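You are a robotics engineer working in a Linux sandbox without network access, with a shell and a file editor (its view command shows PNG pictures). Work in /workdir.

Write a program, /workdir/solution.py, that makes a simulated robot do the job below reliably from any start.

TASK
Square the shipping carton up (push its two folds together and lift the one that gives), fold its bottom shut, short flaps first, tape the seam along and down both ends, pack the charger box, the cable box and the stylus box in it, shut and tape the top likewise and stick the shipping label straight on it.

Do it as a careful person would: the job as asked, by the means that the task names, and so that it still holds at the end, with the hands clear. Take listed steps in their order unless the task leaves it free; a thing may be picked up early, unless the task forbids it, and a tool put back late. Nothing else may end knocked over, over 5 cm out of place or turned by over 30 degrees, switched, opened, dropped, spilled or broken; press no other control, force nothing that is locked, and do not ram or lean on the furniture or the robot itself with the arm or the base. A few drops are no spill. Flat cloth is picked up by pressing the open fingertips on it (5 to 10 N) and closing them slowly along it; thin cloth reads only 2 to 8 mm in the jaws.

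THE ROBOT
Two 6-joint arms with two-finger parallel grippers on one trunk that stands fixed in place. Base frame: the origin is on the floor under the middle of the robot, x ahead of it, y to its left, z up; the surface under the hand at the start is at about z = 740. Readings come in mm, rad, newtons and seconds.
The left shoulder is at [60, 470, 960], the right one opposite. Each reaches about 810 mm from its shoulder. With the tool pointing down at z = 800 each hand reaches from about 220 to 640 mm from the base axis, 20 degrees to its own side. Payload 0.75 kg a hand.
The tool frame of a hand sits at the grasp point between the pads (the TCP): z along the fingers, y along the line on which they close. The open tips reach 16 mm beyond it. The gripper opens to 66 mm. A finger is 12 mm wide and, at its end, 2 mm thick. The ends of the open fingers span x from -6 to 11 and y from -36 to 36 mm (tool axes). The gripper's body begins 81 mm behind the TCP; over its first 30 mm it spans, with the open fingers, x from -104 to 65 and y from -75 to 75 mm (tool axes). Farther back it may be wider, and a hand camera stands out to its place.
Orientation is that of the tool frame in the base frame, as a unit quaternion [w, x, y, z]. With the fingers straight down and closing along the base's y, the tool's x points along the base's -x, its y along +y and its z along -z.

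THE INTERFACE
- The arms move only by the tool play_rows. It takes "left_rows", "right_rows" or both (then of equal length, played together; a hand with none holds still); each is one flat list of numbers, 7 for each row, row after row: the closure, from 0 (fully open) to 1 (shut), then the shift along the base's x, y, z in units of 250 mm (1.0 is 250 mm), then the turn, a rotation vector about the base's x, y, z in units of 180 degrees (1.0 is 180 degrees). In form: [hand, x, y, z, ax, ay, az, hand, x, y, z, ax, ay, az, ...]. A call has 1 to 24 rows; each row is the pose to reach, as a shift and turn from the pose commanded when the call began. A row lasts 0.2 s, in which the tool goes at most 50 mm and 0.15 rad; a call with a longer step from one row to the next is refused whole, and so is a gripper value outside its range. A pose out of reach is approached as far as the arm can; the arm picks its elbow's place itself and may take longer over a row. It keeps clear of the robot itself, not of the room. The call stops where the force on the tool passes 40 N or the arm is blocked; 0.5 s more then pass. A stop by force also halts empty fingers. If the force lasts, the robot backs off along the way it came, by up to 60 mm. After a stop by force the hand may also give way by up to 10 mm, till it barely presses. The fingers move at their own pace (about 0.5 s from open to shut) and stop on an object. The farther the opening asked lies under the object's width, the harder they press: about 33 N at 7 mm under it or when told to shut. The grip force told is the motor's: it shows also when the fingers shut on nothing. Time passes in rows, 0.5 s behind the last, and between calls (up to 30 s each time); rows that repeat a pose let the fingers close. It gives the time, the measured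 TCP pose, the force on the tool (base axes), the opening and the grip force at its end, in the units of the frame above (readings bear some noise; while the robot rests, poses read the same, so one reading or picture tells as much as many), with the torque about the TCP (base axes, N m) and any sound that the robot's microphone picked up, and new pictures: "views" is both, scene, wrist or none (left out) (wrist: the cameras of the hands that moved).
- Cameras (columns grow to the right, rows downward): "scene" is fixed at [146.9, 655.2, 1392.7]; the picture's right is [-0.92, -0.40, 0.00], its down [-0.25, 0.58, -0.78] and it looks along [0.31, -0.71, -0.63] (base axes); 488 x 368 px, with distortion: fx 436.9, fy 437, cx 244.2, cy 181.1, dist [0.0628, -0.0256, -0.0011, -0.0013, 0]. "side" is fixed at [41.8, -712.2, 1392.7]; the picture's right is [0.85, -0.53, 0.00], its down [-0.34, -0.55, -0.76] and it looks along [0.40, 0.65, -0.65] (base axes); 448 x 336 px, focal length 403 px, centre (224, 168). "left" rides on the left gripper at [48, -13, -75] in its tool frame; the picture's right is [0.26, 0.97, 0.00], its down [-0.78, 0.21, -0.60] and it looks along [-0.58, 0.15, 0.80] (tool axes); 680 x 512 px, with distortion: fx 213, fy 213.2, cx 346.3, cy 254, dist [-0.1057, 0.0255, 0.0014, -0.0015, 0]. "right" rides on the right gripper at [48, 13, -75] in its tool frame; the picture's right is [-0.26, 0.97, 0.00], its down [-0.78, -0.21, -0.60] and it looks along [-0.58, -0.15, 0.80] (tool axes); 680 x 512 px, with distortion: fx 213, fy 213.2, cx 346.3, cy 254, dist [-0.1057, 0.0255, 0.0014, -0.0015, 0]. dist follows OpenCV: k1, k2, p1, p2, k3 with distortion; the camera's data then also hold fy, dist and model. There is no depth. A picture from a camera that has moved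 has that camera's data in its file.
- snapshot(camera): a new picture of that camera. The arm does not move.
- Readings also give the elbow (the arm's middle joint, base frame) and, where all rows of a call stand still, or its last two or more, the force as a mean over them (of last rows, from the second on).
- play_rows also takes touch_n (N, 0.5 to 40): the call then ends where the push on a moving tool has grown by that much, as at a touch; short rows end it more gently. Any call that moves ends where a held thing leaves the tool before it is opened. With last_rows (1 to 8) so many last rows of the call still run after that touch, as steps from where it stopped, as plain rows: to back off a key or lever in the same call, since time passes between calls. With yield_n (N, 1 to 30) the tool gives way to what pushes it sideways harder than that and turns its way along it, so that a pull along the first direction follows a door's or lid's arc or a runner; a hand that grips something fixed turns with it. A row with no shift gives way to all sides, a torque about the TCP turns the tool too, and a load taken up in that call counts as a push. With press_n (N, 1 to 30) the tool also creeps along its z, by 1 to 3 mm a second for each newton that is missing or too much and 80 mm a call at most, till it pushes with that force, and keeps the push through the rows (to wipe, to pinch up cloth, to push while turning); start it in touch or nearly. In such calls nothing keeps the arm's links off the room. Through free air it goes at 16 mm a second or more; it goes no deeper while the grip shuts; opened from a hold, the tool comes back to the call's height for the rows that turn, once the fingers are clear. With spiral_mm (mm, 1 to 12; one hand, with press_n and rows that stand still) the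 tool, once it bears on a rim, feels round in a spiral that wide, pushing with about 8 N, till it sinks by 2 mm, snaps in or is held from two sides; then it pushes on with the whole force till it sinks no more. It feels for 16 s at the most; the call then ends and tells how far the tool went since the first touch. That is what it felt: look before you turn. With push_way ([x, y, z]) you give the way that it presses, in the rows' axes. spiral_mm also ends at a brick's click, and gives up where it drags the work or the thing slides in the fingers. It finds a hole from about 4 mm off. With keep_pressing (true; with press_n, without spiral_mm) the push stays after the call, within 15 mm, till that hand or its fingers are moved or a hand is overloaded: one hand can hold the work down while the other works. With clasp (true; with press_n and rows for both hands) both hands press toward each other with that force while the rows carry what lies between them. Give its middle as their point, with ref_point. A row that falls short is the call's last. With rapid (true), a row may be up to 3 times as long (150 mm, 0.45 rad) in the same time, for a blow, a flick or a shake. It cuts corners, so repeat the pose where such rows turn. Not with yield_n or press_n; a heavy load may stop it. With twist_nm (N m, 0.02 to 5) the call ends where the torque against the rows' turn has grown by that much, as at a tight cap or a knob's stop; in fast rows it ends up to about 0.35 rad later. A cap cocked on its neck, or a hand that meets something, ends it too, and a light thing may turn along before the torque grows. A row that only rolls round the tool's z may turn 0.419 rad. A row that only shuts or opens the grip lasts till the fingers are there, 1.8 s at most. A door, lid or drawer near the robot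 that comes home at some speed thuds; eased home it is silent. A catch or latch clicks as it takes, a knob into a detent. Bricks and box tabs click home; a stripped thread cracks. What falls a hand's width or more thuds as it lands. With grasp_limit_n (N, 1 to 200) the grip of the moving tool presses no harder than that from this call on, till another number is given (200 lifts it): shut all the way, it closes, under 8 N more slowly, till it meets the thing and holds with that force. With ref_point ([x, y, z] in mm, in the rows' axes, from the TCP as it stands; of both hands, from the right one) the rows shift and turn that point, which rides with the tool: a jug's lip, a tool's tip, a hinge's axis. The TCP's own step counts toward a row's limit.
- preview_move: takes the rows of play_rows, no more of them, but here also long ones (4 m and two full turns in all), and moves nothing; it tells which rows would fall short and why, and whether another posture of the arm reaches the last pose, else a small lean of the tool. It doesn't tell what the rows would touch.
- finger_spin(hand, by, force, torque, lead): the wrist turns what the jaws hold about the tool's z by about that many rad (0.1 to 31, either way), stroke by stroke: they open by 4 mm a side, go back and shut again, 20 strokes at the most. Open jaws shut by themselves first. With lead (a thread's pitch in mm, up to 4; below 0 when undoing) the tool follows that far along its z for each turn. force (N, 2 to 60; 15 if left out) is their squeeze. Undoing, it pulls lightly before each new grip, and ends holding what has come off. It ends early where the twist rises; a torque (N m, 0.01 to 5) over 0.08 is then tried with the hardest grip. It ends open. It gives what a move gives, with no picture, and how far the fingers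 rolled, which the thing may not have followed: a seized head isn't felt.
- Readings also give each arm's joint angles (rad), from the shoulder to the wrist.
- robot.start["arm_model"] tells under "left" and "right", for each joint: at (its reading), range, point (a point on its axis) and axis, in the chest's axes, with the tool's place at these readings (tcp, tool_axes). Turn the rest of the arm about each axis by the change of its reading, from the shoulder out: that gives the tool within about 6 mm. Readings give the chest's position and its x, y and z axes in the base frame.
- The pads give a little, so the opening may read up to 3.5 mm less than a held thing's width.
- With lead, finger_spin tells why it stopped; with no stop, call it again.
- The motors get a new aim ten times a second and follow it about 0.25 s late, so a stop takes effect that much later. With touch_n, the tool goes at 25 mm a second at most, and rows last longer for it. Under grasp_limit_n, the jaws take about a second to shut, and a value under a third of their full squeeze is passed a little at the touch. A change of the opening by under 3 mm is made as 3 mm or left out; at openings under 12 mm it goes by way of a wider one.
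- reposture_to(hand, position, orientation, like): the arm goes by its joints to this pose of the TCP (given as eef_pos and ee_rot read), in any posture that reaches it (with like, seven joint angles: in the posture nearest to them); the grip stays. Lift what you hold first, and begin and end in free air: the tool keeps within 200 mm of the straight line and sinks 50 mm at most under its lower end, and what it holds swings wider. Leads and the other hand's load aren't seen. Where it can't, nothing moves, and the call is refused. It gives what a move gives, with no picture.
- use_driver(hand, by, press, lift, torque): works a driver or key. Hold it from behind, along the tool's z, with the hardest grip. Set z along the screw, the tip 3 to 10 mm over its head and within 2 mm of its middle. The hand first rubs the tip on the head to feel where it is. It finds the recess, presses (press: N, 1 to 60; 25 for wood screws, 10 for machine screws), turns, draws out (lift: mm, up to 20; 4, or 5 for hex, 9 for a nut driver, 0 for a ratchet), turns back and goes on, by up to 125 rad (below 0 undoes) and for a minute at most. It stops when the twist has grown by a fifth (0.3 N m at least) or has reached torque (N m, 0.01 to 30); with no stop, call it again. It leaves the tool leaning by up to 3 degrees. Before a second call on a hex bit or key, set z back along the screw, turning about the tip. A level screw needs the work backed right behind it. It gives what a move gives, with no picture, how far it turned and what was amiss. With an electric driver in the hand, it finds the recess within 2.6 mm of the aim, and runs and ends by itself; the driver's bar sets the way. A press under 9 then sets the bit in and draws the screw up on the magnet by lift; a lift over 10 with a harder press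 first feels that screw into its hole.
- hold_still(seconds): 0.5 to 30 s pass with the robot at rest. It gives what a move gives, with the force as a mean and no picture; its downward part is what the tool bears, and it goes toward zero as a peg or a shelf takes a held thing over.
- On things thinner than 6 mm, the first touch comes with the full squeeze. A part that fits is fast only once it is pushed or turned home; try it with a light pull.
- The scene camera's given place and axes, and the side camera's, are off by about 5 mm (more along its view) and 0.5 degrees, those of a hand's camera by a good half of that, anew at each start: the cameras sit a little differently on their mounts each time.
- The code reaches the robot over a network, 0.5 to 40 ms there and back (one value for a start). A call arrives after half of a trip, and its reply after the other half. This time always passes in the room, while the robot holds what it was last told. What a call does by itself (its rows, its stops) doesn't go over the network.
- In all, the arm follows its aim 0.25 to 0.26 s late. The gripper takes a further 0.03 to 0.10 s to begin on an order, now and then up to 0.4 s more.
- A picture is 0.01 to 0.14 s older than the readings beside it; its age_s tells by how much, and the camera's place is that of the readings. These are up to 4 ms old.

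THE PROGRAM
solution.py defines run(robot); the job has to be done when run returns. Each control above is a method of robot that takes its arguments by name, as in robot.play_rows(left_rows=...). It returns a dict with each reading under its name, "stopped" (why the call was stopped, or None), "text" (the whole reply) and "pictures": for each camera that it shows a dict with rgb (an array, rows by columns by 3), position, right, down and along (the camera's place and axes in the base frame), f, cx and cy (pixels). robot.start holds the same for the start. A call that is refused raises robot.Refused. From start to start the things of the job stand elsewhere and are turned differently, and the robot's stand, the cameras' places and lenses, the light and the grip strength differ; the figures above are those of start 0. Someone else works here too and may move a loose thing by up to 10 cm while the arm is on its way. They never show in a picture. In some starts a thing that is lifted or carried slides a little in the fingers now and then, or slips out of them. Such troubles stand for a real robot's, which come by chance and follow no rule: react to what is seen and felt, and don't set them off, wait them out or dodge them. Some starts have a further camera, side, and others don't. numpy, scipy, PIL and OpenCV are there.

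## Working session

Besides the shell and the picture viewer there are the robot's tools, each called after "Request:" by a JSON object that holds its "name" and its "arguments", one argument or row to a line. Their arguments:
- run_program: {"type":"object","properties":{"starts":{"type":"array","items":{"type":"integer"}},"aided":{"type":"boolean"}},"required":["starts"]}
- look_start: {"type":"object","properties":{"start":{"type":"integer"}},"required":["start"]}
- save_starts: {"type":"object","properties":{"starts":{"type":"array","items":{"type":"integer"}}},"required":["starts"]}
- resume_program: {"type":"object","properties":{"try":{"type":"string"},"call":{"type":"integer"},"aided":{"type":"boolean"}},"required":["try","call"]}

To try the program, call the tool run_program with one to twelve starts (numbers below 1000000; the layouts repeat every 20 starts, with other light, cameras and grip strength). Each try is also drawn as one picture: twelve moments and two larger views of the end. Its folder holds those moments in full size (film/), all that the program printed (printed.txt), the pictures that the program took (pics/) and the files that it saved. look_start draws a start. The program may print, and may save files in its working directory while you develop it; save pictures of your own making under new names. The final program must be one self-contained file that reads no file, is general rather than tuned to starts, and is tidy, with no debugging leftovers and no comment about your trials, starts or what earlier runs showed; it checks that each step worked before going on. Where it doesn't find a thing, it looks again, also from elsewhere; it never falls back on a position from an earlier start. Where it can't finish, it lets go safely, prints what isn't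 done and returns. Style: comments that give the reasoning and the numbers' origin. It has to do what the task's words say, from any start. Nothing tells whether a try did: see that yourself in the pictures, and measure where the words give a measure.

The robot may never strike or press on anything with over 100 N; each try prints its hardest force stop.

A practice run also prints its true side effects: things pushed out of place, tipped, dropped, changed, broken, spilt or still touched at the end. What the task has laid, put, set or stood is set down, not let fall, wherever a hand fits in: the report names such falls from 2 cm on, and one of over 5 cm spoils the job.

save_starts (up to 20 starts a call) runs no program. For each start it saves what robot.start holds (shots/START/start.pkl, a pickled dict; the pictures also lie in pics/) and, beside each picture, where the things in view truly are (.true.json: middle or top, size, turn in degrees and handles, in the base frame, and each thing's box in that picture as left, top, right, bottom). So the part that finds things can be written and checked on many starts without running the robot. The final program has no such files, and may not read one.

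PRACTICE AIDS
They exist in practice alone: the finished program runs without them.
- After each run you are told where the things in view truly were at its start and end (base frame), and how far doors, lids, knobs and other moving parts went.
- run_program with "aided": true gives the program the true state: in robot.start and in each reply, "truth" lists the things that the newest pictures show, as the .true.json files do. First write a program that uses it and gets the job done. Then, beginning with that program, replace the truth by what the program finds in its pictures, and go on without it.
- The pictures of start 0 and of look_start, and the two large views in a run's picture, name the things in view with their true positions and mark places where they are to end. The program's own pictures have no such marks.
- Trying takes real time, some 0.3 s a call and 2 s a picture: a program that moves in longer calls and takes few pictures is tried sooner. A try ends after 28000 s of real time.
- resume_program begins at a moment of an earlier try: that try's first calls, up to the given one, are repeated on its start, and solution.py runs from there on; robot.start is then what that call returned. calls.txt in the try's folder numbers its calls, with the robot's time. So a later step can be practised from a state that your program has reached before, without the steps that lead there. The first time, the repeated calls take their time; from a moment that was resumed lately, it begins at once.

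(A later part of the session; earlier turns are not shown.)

```bash
cd /workdir && cat src/90_run.py exp/h.py exp/go.py exp/chk.py go mk20
```

```text
# -------------------------------------------------------------- the whole job

BOXES = {"stylus box": (160, 32, 22), "cable box": (96, 45, 24), "charger box": (80, 52, 36)}   # in packing order


class Box:
    def __init__(self, name):
        self.name, self.size, self.frame, self.packed = name, BOXES[name], None, False

    def balls(self):
        length, width, _ = self.size
        return np.c_[at(self.frame, np.outer(np.linspace(width - length, length - width, 5) / 2, EX)), np.full(5, width / 2)]


class Job:
    """What is known of the things on the table; it keeps the arms' obstacles in step."""

    def __init__(self, rig):
        self.rig = rig
        self.boxes = {name: Box(name) for name in BOXES}
        self.carton = None          # till the flat carton is opened
        self.doubts = []            # how else the carton may stand, till it is seen again
        self.gun_place = None       # where the tape gun was first taken from

    def put(self, box, frame):
        box.frame = frame
        self.rig.things[box.name] = [block(frame, box.size)]

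    def put_inside(self, box):
        box.packed = True
        self.rig.things.pop(box.name, None)

    def put_gun(self, frame):
        self.gun = frame
        self.rig.things["gun"] = [block(frame, (110, 110, 58), (38, 10, 0)), block(frame, (130, 55, 58), (90, -32, 0)),
                                  block(frame, (200, 24, 34), (-53, -17.5, 0))]

    def put_label(self, frame):
        self.label = frame
        self.rig.things["label"] = [block(frame, LABEL + (2,))]
        self.rig.things["feeder"] = [block(frame, (118, 120, 75), (26, 0, -37.5))]

    def put_leaflet(self, frame):
        self.rig.things["leaflet"] = [block(frame @ shift(0, s * 48, 133) @ turn(EX, s * 20), (420, 4, 282)) for s in (-1, 1)]

    def lay_flat(self, frame):
        self.flat = frame
        self.rig.things["carton"] = [block(frame, (254, 370, 24))]

    def set_carton(self, carton, worked=()):
        self.carton = carton
        blocks = carton.blocks()
        self.rig.things["carton"] = blocks[:4] + blocks[8:]
        self.rig.things["flaps"] = [blocks[4 + k] for k in range(4) if k not in worked]
        self.rig.things["worked flaps"] = [blocks[4 + k] for k in worked]

    def expect(self, carton):
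        self.doubts.append(self.carton)
        self.set_carton(carton)


def squaring_room(job, flat):
    """The least gap that the hands and the carton have while it is squared here and stood up at the site."""
    rig, skip = job.rig, ("carton", "table", "arm", *BOXES)
    corners = [(x, y, 10) for x in (-117, 0, 117) for y in (-175, -60, 60, 175)] + [
        (x, y, z) for x in (-117, 117) for y in (-35, 100, 185, 280) for z in (60, 110, 150)]
    room = clearance(np.c_[at(flat, corners), np.full(len(corners), 10)], rig.blocks(skip))
    if min(at(flat, corners[:12])[:, 0]) < job.front - 20:
        return -np.inf
    for hand, runs, opening in (("left", pin_runs, 0), ("right", scoop_runs, 66),
                                ("right", lambda f: lift_runs(lying(f).frame, job.site, -8), 24)):
        room = min(room, rig.best(hand, runs(flat), skip, opening)[2]) if room > 0 else room
    return room


def plan(job):
    """Choose the site, where the carton stands for all later work, and the place where it is squared."""
    job.site = flat_pose(max(385, job.front + 110), -212, 10)
    places = [job.flat] + sorted((flat_pose(x, y, yaw) for x in range(300, 500, 20) for y in range(-350, -150, 20)
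                                  for yaw in (-10, 0, 10)), key=lambda f: np.dot(gap(f, job.flat), (1, 150)))
    best = (-3, None)
    for place in places:
        best = max(best, (squaring_room(job, place), place), key=lambda b: b[0])
        if best[0] > 6:
            break
    if best[1] is None:
        raise Failed("no room to square the carton")
    return best


def make_room(job):
    room, place = plan(job)
    print('site', job.site[:2, 3], 'flat', job.flat[:2, 3], yaw_of(job.flat), 'place', place[:2, 3], yaw_of(place), room)
    clear_away(job, zones(place, job.site) + zones(job.flat, job.site)[:1])
    for _ in range(4):
        sight_flat(job)
        if squaring_room(job, job.flat) > min(room - 4, 2):
            return clear_away(job, zones(job.flat, job.site))
        park(job.rig, "left")
        drag(job, place)
    raise Failed("the flat carton did not come to its place")


def square(job):
    """The carton's walls spring back, so they have to rest at 70 degrees at least."""
    for _ in range(4):
        angle = 90 + job.carton.skew if job.carton else 0
        if angle > 70:
            return
        if job.carton:
            flat = job.carton.frame @ inv(lying(np.eye(4), angle).frame)
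            job.flat = flat_pose(*flat[:2, 3], yaw_of(flat))
        if angle < 12:
            job.carton = None
            job.lay_flat(job.flat)
            make_room(job)
        open_up(job, angle if job.carton else 2)
        sight_carton(job)
    raise Failed("the carton does not stay open")


def back_off(job):
    """After a mishap the gun goes back to its place, and the hands let go and draw back the way they point."""
    rig = job.rig
    for hand, arm in reversed(rig.arms.items()):
        with contextlib.suppress(Failed, rig.robot.Refused):
            if "gun" not in rig.things and job.gun_place is not None and hand == "right" and arm.width > 12:
                rig.line({hand: moved(arm.goal, vec(0, -40, max(TABLE + 420 - arm.goal[2, 3], 0)))})
                return_gun(job)
        with contextlib.suppress(Failed, rig.robot.Refused):
            arm.load = NO_LOAD
            rig.grip({hand: min(arm.width + 14, 66)}, grasp_limit_n=FIRM)
            if arm.goal[2, 3] < TABLE + 280:
                rig.line({hand: arm.goal @ shift(0, 0, -55)})
                rig.line({hand: moved(arm.goal, 50 * EZ)})
    for doubt in job.doubts:
        rig.things["carton"] += doubt.blocks()
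    for hand in HANDS:
        with contextlib.suppress(Failed, rig.robot.Refused):
            park(rig, hand)


def finish(job):
    for hand in HANDS:
        park(job.rig, hand)


STEPS = [("finding the things", survey), ("squaring the carton", square), ("standing it up", stand_up),
         ("folding the bottom shut", fold_shut), ("taping the bottom", tape), ("turning it over", turn_over),
         ("opening the top", splay), ("packing", pack), ("folding the top shut", fold_shut), ("taping the top", tape),
         ("labelling", stick_label), ("clearing the hands", finish)]


def work_at(job, name, step):
    """Each step goes on from what the cameras show, so after a mishap it is simply begun again."""
    for attempt in range(4):
        try:
            if attempt and job.carton:
                sight_carton(job)
            step(job)
            return True
        except (Failed, job.rig.robot.Refused) as trouble:
            print("Trouble with %s: %s." % (name, trouble))
            back_off(job)
    return False


def run(robot):
    job = Job(Rig(robot))
    for k, step in enumerate(STEPS):
        if not work_at(job, *step):
            print("Not done: " + ", ".join(name for name, _ in STEPS[k:-1]) + ".")
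            return
    print("The carton is packed, taped and labelled.")

import pickle,sys,json,time
np.set_printoptions(precision=1,suppress=True,linewidth=200)
class Rec:
    def __init__(s,robot): s.robot=robot; s.start=robot.start; s.log=[]; s.n=0; s.truth={}; s.upd(robot.start); s.Refused=robot.Refused
    def upd(s,r):
        for t in r.get('truth') or []:
            o=s.truth.get(t['name'])
            if o and RIG and t['name'] in('shipping carton','red tape gun','shipping label','label feeder','leaflet',*BOXES) and np.linalg.norm(np.subtract(t['centre'],o['centre']))>15 and abs(t['centre'][2]-o['centre'][2])<3 and 'right_eef_pos' in r and min(r['left_opening'],r['right_opening'])>-1 and min(np.linalg.norm(np.subtract(r[h+'_eef_pos'],t['centre'])) for h in HANDS)>(0 if t['name']!='shipping carton' else 0) and t['foot_top_z'][0]<745+75*('label' in t['name']): print('  #%d SLID'%s.n,t['name'],o['centre'],o['yaw'],'->',t['centre'],t['yaw'],'since',o['n'])
            s.truth[t['name']]=dict(t,n=s.n)
    def __getattr__(s,k):
        def f(**a):
            r=getattr(s.robot,k)(**a); s.n+=1; s.upd(r); d=dict(r); d.pop('pictures',None); d['n']=s.n; d['call']=k
            if RIG: d['err']={h:RIG[0].arms[h].error.copy() for h in HANDS}
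            s.log.append(d)
            if r.get('stopped'): print('  #%d STOP'%s.n,r['stopped'])
            for l in r['text'].split('\n'):
                if ('reach' in l or not l.startswith(('t:','heard','left','right','chest','truth','stopped','stops so far'))) and l.strip() and k!='snapshot': print('  #%d'%s.n,l[:200])
            return r
        return f
RIG=[]
def DOWN(*p): return aim(p,-EZ,EY)
def st(tag=''):
    g=RIG[0]; T=g.robot.truth; o='#%d %s'%(g.robot.n,tag)
    for h in HANDS:
        a=g.arms[h]; e=offset(a.goal,a.tool); o+=f" {h[0]}{a.tool[:3,3].round().astype(int)} e{e[:3].round().astype(int)} F{a.force.round().astype(int)} w{a.width:.0f}"
    c=T.get('shipping carton'); P='shipping carton '
    w=lambda n: '%d'%T[P+n]['now']+('' if T[P+n]['n']==g.robot.n else '?') if P+n in T else '-'
    if c: o+=f" C {np.array(c['centre']).astype(int)} y{c['yaw']:.0f} t{c['tilt']}{'' if c['n']==g.robot.n else '?'} wall {w('left wall')},{w('right wall')}"+''.join(' '+e[0]+':'+','.join(w(s+' '+e+' flap') for s in('left','right','front','back')) for e in('bottom','top'))
    print(o)
def snap(*cams):
    for c in cams or ('scene',): RIG[0].robot.snapshot(camera=c)
def save(**k):
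    g=RIG[0]; pickle.dump(dict(k,arms={h:dict(vars(g.arms[h])) for h in HANDS},things=g.things,fixed=g.fixed,n=g.robot.n+BASE[0],truth=g.robot.truth),open('state_%d.pkl'%(g.robot.n+BASE[0]),'wb')); print('saved at',g.robot.n+BASE[0])
BASE=[0]
def run(robot):
    R=Rec(robot); R.start=dict(R.start,pictures=R.start.get('pictures') or {}); g=Rig(R); RIG.append(g); so=sys.stdout; sys.stdout=open('out.txt','w'); S={}
    if STATE:
        S=pickle.loads(STATE); g.things=S['things']; g.fixed=S.get('fixed',g.fixed); BASE[0]=S['n']
        for k,t in S['truth'].items(): R.truth.setdefault(k,dict(t,n=-1))
        for h in HANDS:
            vars(g.arms[h]).update(S['arms'][h])
            if 'trim' in S['arms'][h]: del g.arms[h].trim; g.arms[h].sent=g.arms[h].command(g.arms[h].q)
    try: main(g,S)
    except Exception:
        import traceback; traceback.print_exc(file=sys.stdout); print('EXC',file=so)
    finally: sys.stdout.close(); sys.stdout=so; pickle.dump(R.log,open('log.pkl','wb'))
def tpose(name):
    t=RIG[0].robot.truth[name]; return flat_pose(t['centre'][0],t['centre'][1],t['yaw'],t['centre'][2])
def direction(heading,dip): return (turn(EZ,heading)@turn(EY,dip))[:3,0]
def sr(tag=''):
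    g=RIG[0]; a=g.arms['right']; e=offset(a.goal,a.tool); print(f"#{g.robot.n} {tag} r{a.tool[:3,3].round().astype(int)} e{e[:3].round().astype(int)} {np.degrees(e[3:]).round()} F{a.force.round().astype(int)} w{a.width:.1f}")
def flat_now():
    return tpose('shipping carton')@turn(EZ,90)@shift(0,-75,-2)
NAMES={NEAR:'front',FAR:'back',LEFT:'left',RIGHT:'right'}
def true_carton(guess,flipped=False,back=1):
    "fit the carton to the truth of the newest reply"
    R=RIG[0].robot; T={k[16:]:t for k,t in R.truth.items() if k.startswith('shipping carton') and t['n']>R.n-back}
    names={NEAR:'back',FAR:'front',LEFT:'left',RIGHT:'right'} if flipped else NAMES; ends=('top','bottom') if flipped else('bottom','top')
    c=Carton(guess.frame,guess.skew); c.flaps=guess.flaps.copy(); pts=[]
    for k,n in names.items():
        w='' if n=='front' else n+' wall'
        if w in T:
            pts.append((k,None,T[w]['centre']))
            if w: c.skew=(90-T[w]['now'] if n=='back' else T[w]['now']-90)*(-1 if flipped else 1)
        for e in(0,1):
            f='%s %s flap'%(n,ends[e])
            if f in T: c.flaps[e,k]=T[f]['now']; pts.append((k,e,T[f]['centre']))
    def res(d):
        c.frame=nudged(guess.frame,d)
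        return np.concatenate([(c.wall(k) if e is None else c.flap(k,e)@shift(0,0,38))[:3,3]-p for k,e,p in pts]+[d[3:]*3])
    fit=optimize.least_squares(res,np.zeros(6)); r=res(fit.x); c.misfit=np.abs(r).max()
    return c
def cs(c,tag='',flipped=False,back=1):
    g=RIG[0]; c=true_carton(c,flipped,back); o='#%d %s'%(g.robot.n,tag)
    for h in HANDS:
        a=g.arms[h]; e=offset(a.goal,a.tool); o+=f" {h[0]} e{e[:3].round().astype(int)} F{a.force.round().astype(int)}"
    print(o,'C',c.frame[:3,3].round().astype(int),np.degrees(rotvec(c.frame)).round().astype(int),'skew %.0f'%c.skew,c.flaps.round().astype(int).tolist(),'mf%.0f'%c.misfit); return c
def true_gun():
    t=RIG[0].robot.truth['red tape gun']; c=np.array(t['centre'],float); h=np.array(t['handles'][0],float); d=unit(c-h)
    z=unit(np.cross(d,RIG[0].arms['right'].tool[:3,1])); x=turn(z,-10.6)[:3,:3]@d; R=np.column_stack([x,np.cross(z,x),z])
    return pose((c+h-R@(-93.5,-17.5,0))/2,R)
def ts(c,tag='',flipped=False):
    g=RIG[0]; heard=g.reply.get('heard'); c=true_carton(c,flipped); G=inv(c.frame)@true_gun(); a=g.arms['right']; e=offset(a.goal,a.tool)
    print('#%d'%g.robot.n,tag,'roller',(at(G,(142,-50,0))-(0,0,52.25)).round(),'phi %.0f lean %.0f'%(np.degrees(np.arctan2(G[1,0],-G[2,0])),np.degrees(np.arcsin(G[0,0]))),'play %.0f'%np.degrees(np.arcsin((inv(a.tool)@true_gun())[1,0])),'e',e[:3].round(),'C',c.frame[:2,3].round(),round(yaw_of(c.frame)),heard or '')
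    return c
def checkpoint(job,k):
    g=job.rig; d={a:b for a,b in vars(job).items() if a not in('rig','boxes','carton')}
    save(step=k,job=d,boxes={n:vars(b) for n,b in job.boxes.items()},carton=vars(job.carton) if hasattr(job,'carton') else None)
def restore(g,S):
    job=Job(g)
    if S:
        vars(job).update(S['job'])
        for n,b in S['boxes'].items(): vars(job.boxes[n]).update(b)
        if S['carton']: job.carton=Carton(None); vars(job.carton).update(S['carton'])
    return job
def main(g,S):
    job=restore(g,S)
    if S: snap()
    for k in range(S.get('step',0),LAST):
        t=time.process_time(); print('==',k,STEPS[k][0]); STEPS[k][1](job); print('   cpu %.0f'%(time.process_time()-t),end=' '); checkpoint(job,k+1)
    snap()

# ---- harness: real perception, errors against the truth are logged only
SEEN=[]; _look=look
def look(rig,name):
    v=_look(rig,name); SEEN.append(v); return v
def record(job_,kind,views,**k):
    g=job_.rig; V=[]
    for v in views:
        d={a:b for a,b in vars(v).items() if a not in('rgb','log','free','tones','likeness','grain','coarse','depth')}; d['png']=cv2.imencode('.png',v.rgb.astype(np.uint8))[1]; d['fpng']=cv2.imencode('.png',v.free)[1]; V.append(d)
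    with open('data.pkl','ab') as f: pickle.dump(dict(k,kind=kind,n=g.robot.n,views=V,truth=g.robot.truth),f)
def state_of(job):
    import copy; g=job.rig
    return copy.deepcopy(dict(job={a:b for a,b in vars(job).items() if a not in('rig','boxes','carton')},boxes={n:vars(b) for n,b in job.boxes.items()},carton=vars(job.carton) if hasattr(job,'carton') else None,things=g.things,fixed=g.fixed))
def _err(F,G,per=360): d=inv(G)@F; return 'err %.0f %.0f %.1f'%(d[0,3],d[1,3],wrap(yaw_of(d),per))
def _report(job,name,a):
    T=job.rig.robot.truth
    if not T: return ''
    if name=='survey': return 'front %.0f left %.0f '%(job.front,job.left_edge)+' | '.join([_err(job.flat,flat_now()),_err(job.gun,tpose('red tape gun')@shift(0,2,0)),_err(job.label,tpose('shipping label')@turn(EZ,90))]+[_err(b.frame,tpose(b.name),180) for b in job.boxes.values()])
    if name in('sight_box','find_box'): return _err(a[-1].frame,tpose(a[-1].name),180)+' '+str(a[-1].size)
    if name=='sight_flat': return _err(job.flat,flat_now())
    if name=='sight_gun': return _err(job.gun,tpose('red tape gun')@shift(0,2,0))
    if name=='sight_label': return _err(job.label,tpose('shipping label')@turn(EZ,90))
    if name=='sight_hold':
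        G=true_gun(); F=job.rig.arms['right'].tool@job.hold; return 'lean %.1f (%.1f) handle %s roller err %s'%(lean_of(job.hold),lean_of(inv(job.rig.arms['right'].tool)@G),at(job.hold,HANDLE).round(),(at(inv(G)@F,ROLLER)-ROLLER).round())
    if name=='sight_carton':
        c=job.carton; t=true_carton(c,job.upright,4); return '%s y%.0f err %s skew %.0f (%.0f) %s (%s)'%(c.frame[:3,3].round(),yaw_of(c.frame),(offset(t.frame,c.frame)*(1,1,1,57,57,57)).round().astype(int),c.skew,t.skew,c.flaps[0].round().astype(int),t.flaps[0].round().astype(int))
    return ''
def _wrap(name):
    f=globals()[name]
    def g(job,*a):
        SEEN.clear(); S=state_of(job)
        try: r=f(job,*a)
        finally:
            if RECORD or sys.exc_info()[0]: record(job,name,SEEN,args=[getattr(x,'name',x) for x in a],arms={h:dict(vars(job.rig.arms[h])) for h in HANDS},**S)
        try: print('#%d'%job.rig.robot.n,name,_report(job,name,a))
        except Exception as e: print('#%d'%job.rig.robot.n,name,'no report',repr(e))
        return r
    globals()[name]=g
RECORD=True
for _n in('survey','sight_box','find_box','sight_flat','sight_gun','sight_label','sight_hold','sight_carton','sight_held_label'): _wrap(_n)
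STEPS[0]=(STEPS[0][0],survey)
def watch_gun(job,tag):
    if job.rig.robot.truth: ts(job.carton,str(tuple(x if isinstance(x,str) else int(x) for x in tag)),job.upright)
def watch_label(job,tag):
    g=job.rig
    if not g.robot.truth: return
    t=g.robot.truth['shipping label']; a=g.arms['left']; c=true_carton(job.carton,True)
    print('#%d'%g.robot.n,tag,'e',offset(a.goal,a.tool)[:3].round(),'label',(at(inv(c.frame),t['centre'])-(0,0,TOP)).round(),'yaw',t['yaw']-round(yaw_of(c.frame)),'tilt',t['tilt'],np.array(t['foot_top_z'])-845,c.frame[:2,3].round())
#!/bin/bash
# go LAST [state.pkl] : build the pipeline (steps < LAST) with the logging harness (real perception)
cd /workdir
{ cat src/*.py exp/h.py exp/go.py exp/chk.py $MORE; echo "LAST=$1"; python3 -c "
import sys
print('STATE=',repr(open(sys.argv[1],'rb').read()) if len(sys.argv)>1 else None)" $2; } > solution.py
python3 -m py_compile solution.py && rm -rf __pycache__
#!/bin/bash
cd /workdir; export OMP_NUM_THREADS=1 OPENBLAS_NUM_THREADS=1
python3 mock.py 0 1 2 3 4 5 6 7 8 9 > /tmp/m1.txt 2>&1 & sleep 1; python3 mock.py 10 11 12 13 14 15 16 17 18 19 > /tmp/m2.txt 2>&1; wait; cat /tmp/m1.txt /tmp/m2.txt | cut -c1-250
```

```bash
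cd /workdir && cat src/10_geom.py src/20_motion.py
```

```text
import contextlib
import functools
import itertools

import numpy as np
import cv2
from scipy import ndimage, optimize
from scipy.spatial.transform import Rotation

HANDS = ("left", "right")
TABLE = 740.0                   # height of the table top (task sheet)
EX, EY, EZ = np.eye(3)


class Failed(Exception):
    """A step did not work and cannot be put right."""


# ------------------------------------------------------------------ geometry
# Poses are 4 x 4 matrices in mm; angles in the task's steps are in degrees.

def vec(*a):
    return np.array(a, float)


def unit(v):
    return np.asarray(v, float) / np.linalg.norm(v)


def pose(p=(0, 0, 0), rot=None):
    t = np.eye(4)
    t[:3, 3] = p
    if rot is not None:
        t[:3, :3] = rot
    return t


def shift(x, y, z):
    return pose((x, y, z))


def rot_of(v):
    return cv2.Rodrigues(np.asarray(v, float))[0]


def rotvec(rot):
    return Rotation.from_matrix(rot[:3, :3]).as_rotvec()


def turn(axis, degrees, about=(0, 0, 0)):
    rot = rot_of(unit(axis) * np.radians(degrees))
    return pose(np.asarray(about, float) - rot @ about, rot)


def inv(t):
    return pose(-t[:3, :3].T @ t[:3, 3], t[:3, :3].T)


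def at(t, points):
    return np.asarray(points, float) @ t[:3, :3].T + t[:3, 3]


def moved(t, d):
    return pose(t[:3, 3] + d, t[:3, :3])


def aim(p, z, y):
    """Tool pose at p with the fingers along z, closing as nearly along y as can be."""
    z = unit(z)
    y = unit(y - z * np.dot(y, z))
    return pose(p, np.column_stack([np.cross(y, z), y, z]))


def flat_pose(x, y, yaw, z=TABLE):
    return shift(x, y, z) @ turn(EZ, yaw)


def yaw_of(t):
    return np.degrees(np.arctan2(t[1, 0], t[0, 0]))


def wrap(degrees, period=360.0):
    return (degrees + period / 2) % period - period / 2


def gap(a, b):
    """Distance in mm and angle in rad between two poses."""
    cos = (np.sum(a[:3, :3] * b[:3, :3]) - 1) / 2
    return np.linalg.norm(a[:3, 3] - b[:3, 3]), np.arccos(np.clip(cos, -1, 1))


def blend(a, b, s):
    step = rot_of(s * rotvec(b[:3, :3] @ a[:3, :3].T))
    return pose(a[:3, 3] + s * (b[:3, 3] - a[:3, 3]), step @ a[:3, :3])


def nudged(t, d):
    """The pose shifted by d[:3] and turned about its own origin by the rotation vector d[3:]."""
    return pose(t[:3, 3] + d[:3], rot_of(d[3:6]) @ t[:3, :3])


def offset(a, b):
    """The six numbers that nudge a into b."""
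    return np.r_[b[:3, 3] - a[:3, 3], rotvec(b[:3, :3] @ a[:3, :3].T)]


# ---------------------------------------------------------------- kinematics
# Link lengths and joint ranges as robot.start["arm_model"] gives them; its third joint is fixed.

SIDE = {"left": -1, "right": 1}
UPPER_OUT, UPPER, FOREARM, HAND = 60.0, 300.0, 300.0, 199.7
# Two ranges are cut short: the elbow stays out of the room behind the robot, and bent, since near the
# stretched arm the joints' friction reads as 40 N on the tool.
LIMITS = np.array([[-3.054, 3.054], [-0.9, 1.221], [0.6, 3.106],
                   [-3.054, 3.054], [-1.832, 2.199], [-3.054, 3.054]])
TOOL_AXES = np.array([[0, 0, 1.0], [0, 1, 0], [-1, 0, 0]])


def tipped(p, heading, dip, roll=0, tip=(4, 0, 16)):
    """Tool pose that has its point tip at p; at roll 0 the jaws are level and the camera is underneath."""
    return pose(p) @ turn(EZ, heading) @ turn(EY, dip) @ pose(rot=TOOL_AXES) @ turn(EZ, roll) @ pose(-vec(*tip))


def shoulder(hand):
    return vec(60, -470 * SIDE[hand], 960)


def spin(axis, a):
    c, s = np.cos(a), np.sin(a)
    return np.array([[[1, 0, 0], [0, c, -s], [0, s, c]], [[c, 0, s], [0, 1, 0], [-s, 0, c]],
                     [[c, -s, 0], [s, c, 0], [0, 0, 1]]][axis])


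def chain(hand, q):
    """Tool pose, the six joint axes and a point on each."""
    s, top = SIDE[hand], shoulder(hand)
    waist = spin(2, s * q[0])
    elbow = top + waist @ spin(1, q[1]) @ (UPPER_OUT, 0, UPPER)
    fore = waist @ spin(1, q[1] + q[2] - np.pi / 2)
    wrist = elbow + FOREARM * fore[:, 0]
    rolled = fore @ spin(0, s * q[3])
    last = rolled @ spin(1, q[4]) @ spin(0, s * q[5])
    axes = np.array([s * EZ, waist[:, 1], waist[:, 1], s * fore[:, 0], rolled[:, 1], s * last[:, 0]])
    points = np.array([top, top, elbow, wrist, wrist, wrist])
    return pose(wrist + HAND * last[:, 0], last @ TOOL_AXES), axes, points


def forward(hand, q):
    return chain(hand, q)[0]


def jacobian(hand, q):
    tool, axes, points = chain(hand, q)
    return np.vstack([np.cross(axes, tool[:3, 3] - points).T, axes.T])


def inverse(hand, tool, flip=False):
    """Joint angles with the elbow up; beyond reach the elbow's angle comes out under its limit."""
    s = SIDE[hand]
    w = tool[:3, 3] - HAND * tool[:3, 2] - shoulder(hand)
    heading, out = np.arctan2(w[1], w[0]), np.hypot(w[0], w[1])
    upper, crook = np.hypot(UPPER_OUT, UPPER), np.arctan2(UPPER_OUT, UPPER)
    cos = (w @ w - upper ** 2 - FOREARM ** 2) / (2 * upper * FOREARM)
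    bend = np.arccos(np.clip(cos, -1, 1))
    lift = np.arctan2(out, w[2]) - crook - np.arctan2(FOREARM * np.sin(bend), upper + FOREARM * np.cos(bend))
    elbow = bend + crook if cos <= 1 else 1 - cos
    m = (spin(2, heading) @ spin(1, lift + bend + crook - np.pi / 2)).T @ tool[:3, :3] @ TOOL_AXES.T
    f = -1 if flip else 1
    return vec(s * heading, lift, elbow, s * np.arctan2(f * m[1, 0], -f * m[2, 0]),
               f * np.arccos(np.clip(m[0, 0], -1, 1)), s * np.arctan2(f * m[0, 1], f * m[0, 2]))


# ----------------------------------------------------------------------- arms
# The readings come from the motors. What truly holds differs from them by a fixed offset in each
# joint and a shift of the arm's foot, and the hand's camera sits a little off its place. All poses
# in the task's steps are true ones; Arm converts.

ROW_UNITS = vec(250, 250, 250, np.pi, np.pi, np.pi)
STICTION = vec(3, 10, 7.5, 4, 4, 3) / 1000       # rad that each joint trails its command, measured
SAG = vec(0, 67, 15, 85, 85, 0) / 1e6            # rad for each mm of lever, measured
NO_LOAD = np.zeros((0, 4))


class Arm:
    def __init__(self, hand):
        self.hand = hand
        self.error = np.zeros(15)     # joint offsets (6), shift of the foot (3), camera mount (6)
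        self.friction = STICTION
        self.opening = 66.0
        self.load = NO_LOAD           # balls round what the hand holds, in the tool frame

    def read(self, reply):
        w, x, y, z = reply[self.hand + "_ee_rot"]
        self.reading = pose(reply[self.hand + "_eef_pos"], Rotation.from_quat([x, y, z, w]).as_matrix())
        self.joints = np.array(reply[self.hand + "_joint angles"])[[0, 1, 3, 4, 5, 6]]
        self.force = np.array(reply[self.hand + "_force"])
        self.width = reply[self.hand + "_opening"]

    def forget(self):
        """At the start and after a stop the rows count from the command that holds the arm where it is."""
        self.q, self.way = self.joints, np.zeros(6)
        self.sent = self.command(self.q)

    def true(self, q, error=None):
        error = self.error if error is None else error
        return moved(forward(self.hand, q + error[:6]), error[6:9])

    @property
    def tool(self):
        """Where the tool truly is."""
        return self.true(self.joints) @ inv(forward(self.hand, self.joints)) @ self.reading

    @property
    def goal(self):
        """Where the tool was last told to be."""
        return self.true(self.q)

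    def solve(self, tool, flip):
        return inverse(self.hand, moved(tool, -self.error[6:9]), flip) - self.error[:6]

    def trace(self, poses, q):
        """Joint angles along the poses, going on from q; angles run on past their limits."""
        path = []
        for tool in poses:
            both = [self.solve(tool, flip) for flip in (False, True)]
            both = [q + wrap(b - q, 2 * np.pi) for b in both]
            q = min(both, key=lambda b: np.abs(b - q).sum())
            path.append(q)

    def command(self, q, blocked=False, trim=0):
        """The pose to ask for so that the joints, which trail and sag, come to q; blocked ones do not turn."""
        if not blocked:
            self.way = np.clip(self.way + (q - self.q) / 0.002, -1, 1)
        self.q = q
        # Sag and the shoulder's friction grow with the lever (mm) of the weight beyond each joint.
        tool, axes, points = chain(self.hand, q)
        middles = np.tile((points[3] + tool[:3, 3]) / 2, (6, 1))
        middles[1] = 0.35 * points[2] + 0.4 * points[3] + 0.25 * tool[:3, 3]
        lever = (np.cross(middles - points, -EZ) * axes).sum(1)
        self.friction = STICTION + vec(0, 23e-6, 0, 0, 0, 0) * np.abs(lever)
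        return forward(self.hand, q + self.way * self.friction - SAG * lever + trim)

    def balls(self, q, opening=None):
        """Balls (x, y, z, radius) that cover the arm, its hand and its load."""
        half = (self.opening if opening is None else opening) / 2
        tool, _, points = chain(self.hand, q + self.error[:6])
        fingers = [(x, s * (half + y), z, r) for s in (-1, 1) for x, y, z, r in FINGER]
        local = np.vstack([fingers, BODY, (48, 13 * SIDE[self.hand], -80, 21), self.load])
        links = [points[3] + s * (points[2] - points[3]) for s in np.linspace(0, 1, 7)] + [(points[1] + points[2]) / 2]
        centres = np.vstack([at(tool, local[:, :3]), links]) + self.error[6:9]
        return np.c_[centres, np.r_[local[:, 3], 40, 40, 42, 42, 42, 45, 55, 55]]


# The gripper as balls in the tool frame, from the task sheet and from the hands' views of each other.
FINGER = [(2, 1, 12, 4), (3, 3, 0, 7), (5, 7, -18, 12), (8, 12, -42, 20), (6, 14, -68, 22)]
BODY = [(-5, y, -100, 26) for y in (-56, -28, 0, 28, 56)] + [
    (-55, 0, -108, 28), (-82, 0, -108, 27), (0, 0, -135, 40), (0, 0, -170, 40)]


def block(frame, size, centre=(0, 0, 0)):
    """An obstacle: the inverse of its pose and half its size."""
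    return inv(frame @ pose(centre)), np.asarray(size, float) / 2


def clearance(balls, blocks, others=None):
    """The least gap between the balls and the blocks or the other balls."""
    frames, halves = np.array([b[0] for b in blocks]), np.array([b[1] for b in blocks])
    out = np.abs(balls[:, :3] @ frames[:, :3, :3].transpose(0, 2, 1) + frames[:, None, :3, 3]) - halves[:, None]
    gaps = np.linalg.norm(np.maximum(out, 0), axis=2) + np.minimum(out.max(2), 0) - balls[:, 3]
    if others is None:
        return gaps.min()
    apart = np.linalg.norm(balls[:, None, :3] - others[:, :3], axis=2) - balls[:, 3:] - others[:, 3]
    return min(gaps.min(), apart.min())


def slack(path):
    """How far the joints stay from their limits, in rad."""
    return min((path - LIMITS[:, 0]).min(), (LIMITS[:, 1] - path).min())


def densify(waypoints, mm, rad):
    """Straight lines through the waypoints ({hand: poses}) in steps that all hands take together."""
    lists = list(waypoints.values())
    out = [[] for _ in lists]
    for i in range(1, len(lists[0])):
        steps = int(max(max(np.divide(gap(w[i - 1], w[i]), (mm, rad))) for w in lists)) + 1
        for rows, w in zip(out, lists):
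            rows += [blend(w[i - 1], w[i], (k + 1) / steps) for k in range(steps)]
    return dict(zip(waypoints, out))


def between(a, b, rad):
    steps = int(np.abs((b - a) * (2, 2, 1.5, 1, 1, 0.7)).max() / rad) + 1
    return [a + (b - a) * (k + 1) / steps for k in range(steps)]


def find_way(start, goal, free):
    """Joint waypoints from start to goal by two random trees that grow together (RRT-Connect)."""
    def open_line(a, b):
        return all(free(q) for q in between(a, b, 0.05))

    if open_line(start, goal):
        return [start, goal]
    random = np.random.default_rng(0)
    trees = [[[start]], [[goal]]]
    for round_ in range(1500):
        spread = vec(0.4, 0.5, 0.5, 0.6, 0.6, 0.6) * (0.5 + round_ / 150)
        target = start + (goal - start) * random.uniform(-0.1, 1.1) + random.normal(size=6) * spread
        target = np.clip(target, LIMITS[:, 0] + 0.1, LIMITS[:, 1] - 0.1)
        ends = []
        for tree in trees[::1 if round_ % 2 else -1]:
            branch = min(tree, key=lambda b: np.abs(b[-1] - target).sum())
            reached = list(itertools.takewhile(free, between(branch[-1], target, 0.05)))
            if not reached:
                break
            tree.append(branch + [reached[-1]])
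            ends.append(reached[-1])
            target = reached[-1]
        if len(ends) == 2 and np.allclose(*ends):
            way = trees[0][-1] + trees[1][-1][-2::-1]
            way = [start] + [q for a, b in zip(way, way[1:]) for q in between(a, b, 0.3)]
            short = [0]
            while short[-1] < len(way) - 1:
                short.append(next((k for k in range(len(way) - 1, short[-1] + 1, -1)
                                   if open_line(way[short[-1]], way[k])), short[-1] + 1))
            return [way[k] for k in short]
    raise Failed("no free way for the arm")


class Rig:
    """Both arms, and the things that they have to keep clear of."""

    def __init__(self, robot):
        self.robot = robot
        self.arms = {hand: Arm(hand) for hand in HANDS}
        self.fixed = {name: View(picture).camera for name, picture in robot.start["pictures"].items() if name not in HANDS}
        self.take(robot.start)
        for arm in self.arms.values():
            arm.forget()
        # The robot's platform has its top at z = 833 and its front at x = 175.
        self.things = {"table": [block(shift(400, 0, TABLE - 100), (3000, 3000, 200))],
                       "robot": [block(shift(0, 0, 815), (350, 1240, 40))]
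                       + [block(pose(shoulder(h)), (190, 190, 200), (0, 0, -60)) for h in HANDS]}

    def take(self, reply):
        self.reply = reply
        for arm in self.arms.values():
            arm.read(reply)

    def other(self, hand):
        return self.arms[HANDS[hand == "left"]]

    def blocks(self, ignore=()):
        return [b for name, group in self.things.items() if name not in ignore for b in group]

    def room(self, hand, q, ignore=(), opening=None):
        """The gap between this arm at q and all else."""
        other = self.other(hand)
        return clearance(self.arms[hand].balls(q, opening)[:-2], self.blocks(ignore),
                         None if "arm" in ignore else other.balls(other.q))

    def play(self, paths, rest=0, blocked=False, **options):
        """Run joint paths of equal length. False if the robot stopped on the way."""
        return self.send({hand: [self.arms[hand].command(q, blocked) for q in paths[hand]] for hand in paths}, rest, **options)

    def send(self, commands, rest=0, **options):
        arms = [self.arms[hand] for hand in commands]
        rows = densify({arm.hand: [arm.sent] + commands[arm.hand] for arm in arms}, 48, 0.145)
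        rows = {hand: poses + poses[-1:] * rest for hand, poses in rows.items()}
        for first in range(0, len(rows[arms[0].hand]), 24):
            part = {a.hand + "_rows": [float(x) for t in rows[a.hand][first:first + 24]
                                       for x in (1 - a.opening / 66, *offset(a.sent, t) / ROW_UNITS)] for a in arms}
            self.take(self.robot.play_rows(**part, **options))
            if self.reply["stopped"]:
                for arm in self.arms.values():
                    arm.forget()
                return False
            if "out of reach" in self.reply["text"]:
                # The call has ended at a pose that is not told; a move to where it is makes it known.
                for arm in arms:
                    self.reposture(arm.hand, arm.joints)
                return False
            for arm in arms:
                arm.sent = rows[arm.hand][first:first + 24][-1]
        return True

    def line(self, waypoints, speed=100, rest=0, **options):
        """Straight lines through true poses ({hand: pose or poses}), at about this speed in mm/s."""
        waypoints = {hand: [self.arms[hand].goal] + list(np.reshape(w, (-1, 4, 4))) for hand, w in waypoints.items()}
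        paths = {hand: self.arms[hand].trace(poses, self.arms[hand].q)
                 for hand, poses in densify(waypoints, speed / 5, min(speed / 1200, 0.12)).items()}
        if min(slack(path) for path in paths.values()) < -0.01:
            raise Failed("a move lies out of the arm's reach")
        return self.play(paths, rest, **options)

    def settle(self, *hands, within=1.5, tries=3):
        """Take out what the joints still lack; only for hands that touch nothing."""
        for _ in range(tries):
            commands = {}
            for arm in (a for a in map(self.arms.get, hands) if gap(a.tool, a.goal)[0] > within):
                # Friction swallows small reversals, so a joint that went too far backs off and comes the same way again.
                q, lack = arm.q, arm.q - arm.trace([arm.tool], arm.q)[0]
                again = (np.abs(lack) > 0.001) & (lack * arm.way < np.abs(lack))
                back = arm.command(q - np.where(arm.way < 0, -0.005, 0.005) * again, trim=lack)
                commands[arm.hand] = [back] * 3 + [arm.command(q, trim=lack)]
            if not commands or not self.send(commands):
                return
            # Rows are relative, so counting from the plain command keeps the correction for later moves.
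            for arm in map(self.arms.get, commands):
                arm.sent = arm.command(arm.q)

    def insist(self, *hands):
        """Ask once more for what soft joints under load have not given."""
        arms = [self.arms[hand] for hand in hands]
        self.move({a.hand: moved(a.goal, np.clip(a.goal[:3, 3] - a.tool[:3, 3], -18, 18)) for a in arms}, 60)

    def grip(self, openings, rest=0, **options):
        for hand, opening in openings.items():
            self.arms[hand].opening = opening
        return self.play({hand: [self.arms[hand].q] for hand in openings}, rest, **options)

    def rate(self, hand, poses, ignore=(), opening=None, enough=15):
        """The better wrist posture for a run of poses: (merit, first joint angles, least gap)."""
        arm = self.arms[hand]
        poses = [poses[0]] + densify({hand: poses}, 25, 0.15)[hand]
        best = (-np.inf, None, -np.inf)
        for flip in (False, True):
            path = arm.trace(poses, arm.solve(poses[0], flip))
            spare = slack(path)
            if spare < 0.03 or np.abs(path[:, 4]).min() < 0.12:
                continue
            gap_ = min(self.room(hand, q, ignore, opening) for q in path)
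            # A straight wrist swings round fast, so it costs merit, as do joints near their ends.
            swing = np.abs(np.diff(path[:, 3])).max(initial=0)
            merit = (min(gap_, enough) + 30 * min(spare, 0.25) - 60 * max(swing - 0.25, 0)
                     - 0.5 * np.abs(path[0] - arm.q).sum() - 2 * max(np.abs(path[:, 3]).max() - 1.6, 0))
            best = max(best, (merit, path[0], gap_), key=lambda b: b[0])
        return best

    def best(self, hand, runs, ignore=(), opening=None, enough=15):
        """Of several runs of poses the best one's number, its first joint angles and its least gap."""
        rated = [self.rate(hand, run, ignore, opening, enough) for run in runs]
        k = max(range(len(runs)), key=lambda k: rated[k][0])
        return k, rated[k][1], rated[k][2]

    def approach(self, hand, runs, ignore=(), least=0, opening=None):
        """Go to where the best of the runs begins; gives its number."""
        k, q, gap_ = self.best(hand, runs, ignore, opening)
        print("   approach", hand, k, "of", len(runs), "gap %.0f" % gap_, q)
        if gap_ < least:
            raise Failed("the %s hand has no room" % hand)
        self.travel(hand, q)
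        self.settle(hand)
        return k

    def move(self, waypoints, speed=100, rest=0, **options):
        """A line that nothing should stop."""
        if not self.line(waypoints, speed, rest, **options):
            raise Failed("a move was stopped (%s)" % (self.reply["stopped"] or "out of reach"))

    def travel(self, hand, goal, ignore=(), margin=30):
        """Go to joint angles, or to a pose, round all that is known to stand in the way."""
        arm = self.arms[hand]
        if np.ndim(goal) == 2:
            goal = self.rate(hand, [goal], ignore)[1]
            if goal is None:
                raise Failed("a place lies out of the arm's reach")
        if np.abs(goal - arm.q).max() < 0.01:
            return
        ends = [(arm.true(q), self.room(hand, q, ignore)) for q in (arm.q, goal)]

        def free(q):
            # The margin narrows toward an end that is itself close to something.
            tool = arm.true(q)
            need = min(margin, *(gap_ - 2 + 0.15 * gap(tool, end)[0] for end, gap_ in ends))
            return self.room(hand, q, ignore) >= need

        way = find_way(arm.q, goal, free)
        path = [q for a, b in zip(way, way[1:]) for q in between(a, b, 0.11)]
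        # Poses do not tell the wrist which way to bend on from straight; there it goes by its joints.
        straight = ndimage.binary_dilation([abs(q[4]) < 0.15 for q in path])
        for by_joints, run in itertools.groupby(zip(straight, path), key=lambda s: s[0]):
            run = [q for _, q in run]
            if not (all(self.reposture(hand, q) for q in run[::-6][::-1]) if by_joints else self.play({hand: run})):
                raise Failed("the %s arm did not get through" % hand)

    def reposture(self, hand, q):
        arm, tool = self.arms[hand], forward(hand, q)
        x, y, z, w = Rotation.from_matrix(tool[:3, :3]).as_quat()
        self.take(self.robot.reposture_to(hand=hand, position=tool[:3, 3].tolist(), orientation=[w, x, y, z],
                                          like=np.insert(q, 2, 0).tolist()))
        for stopped in self.arms.values() if self.reply["stopped"] else [arm]:
            stopped.forget()
        arm.sent = arm.reading
        return not self.reply["stopped"]
```

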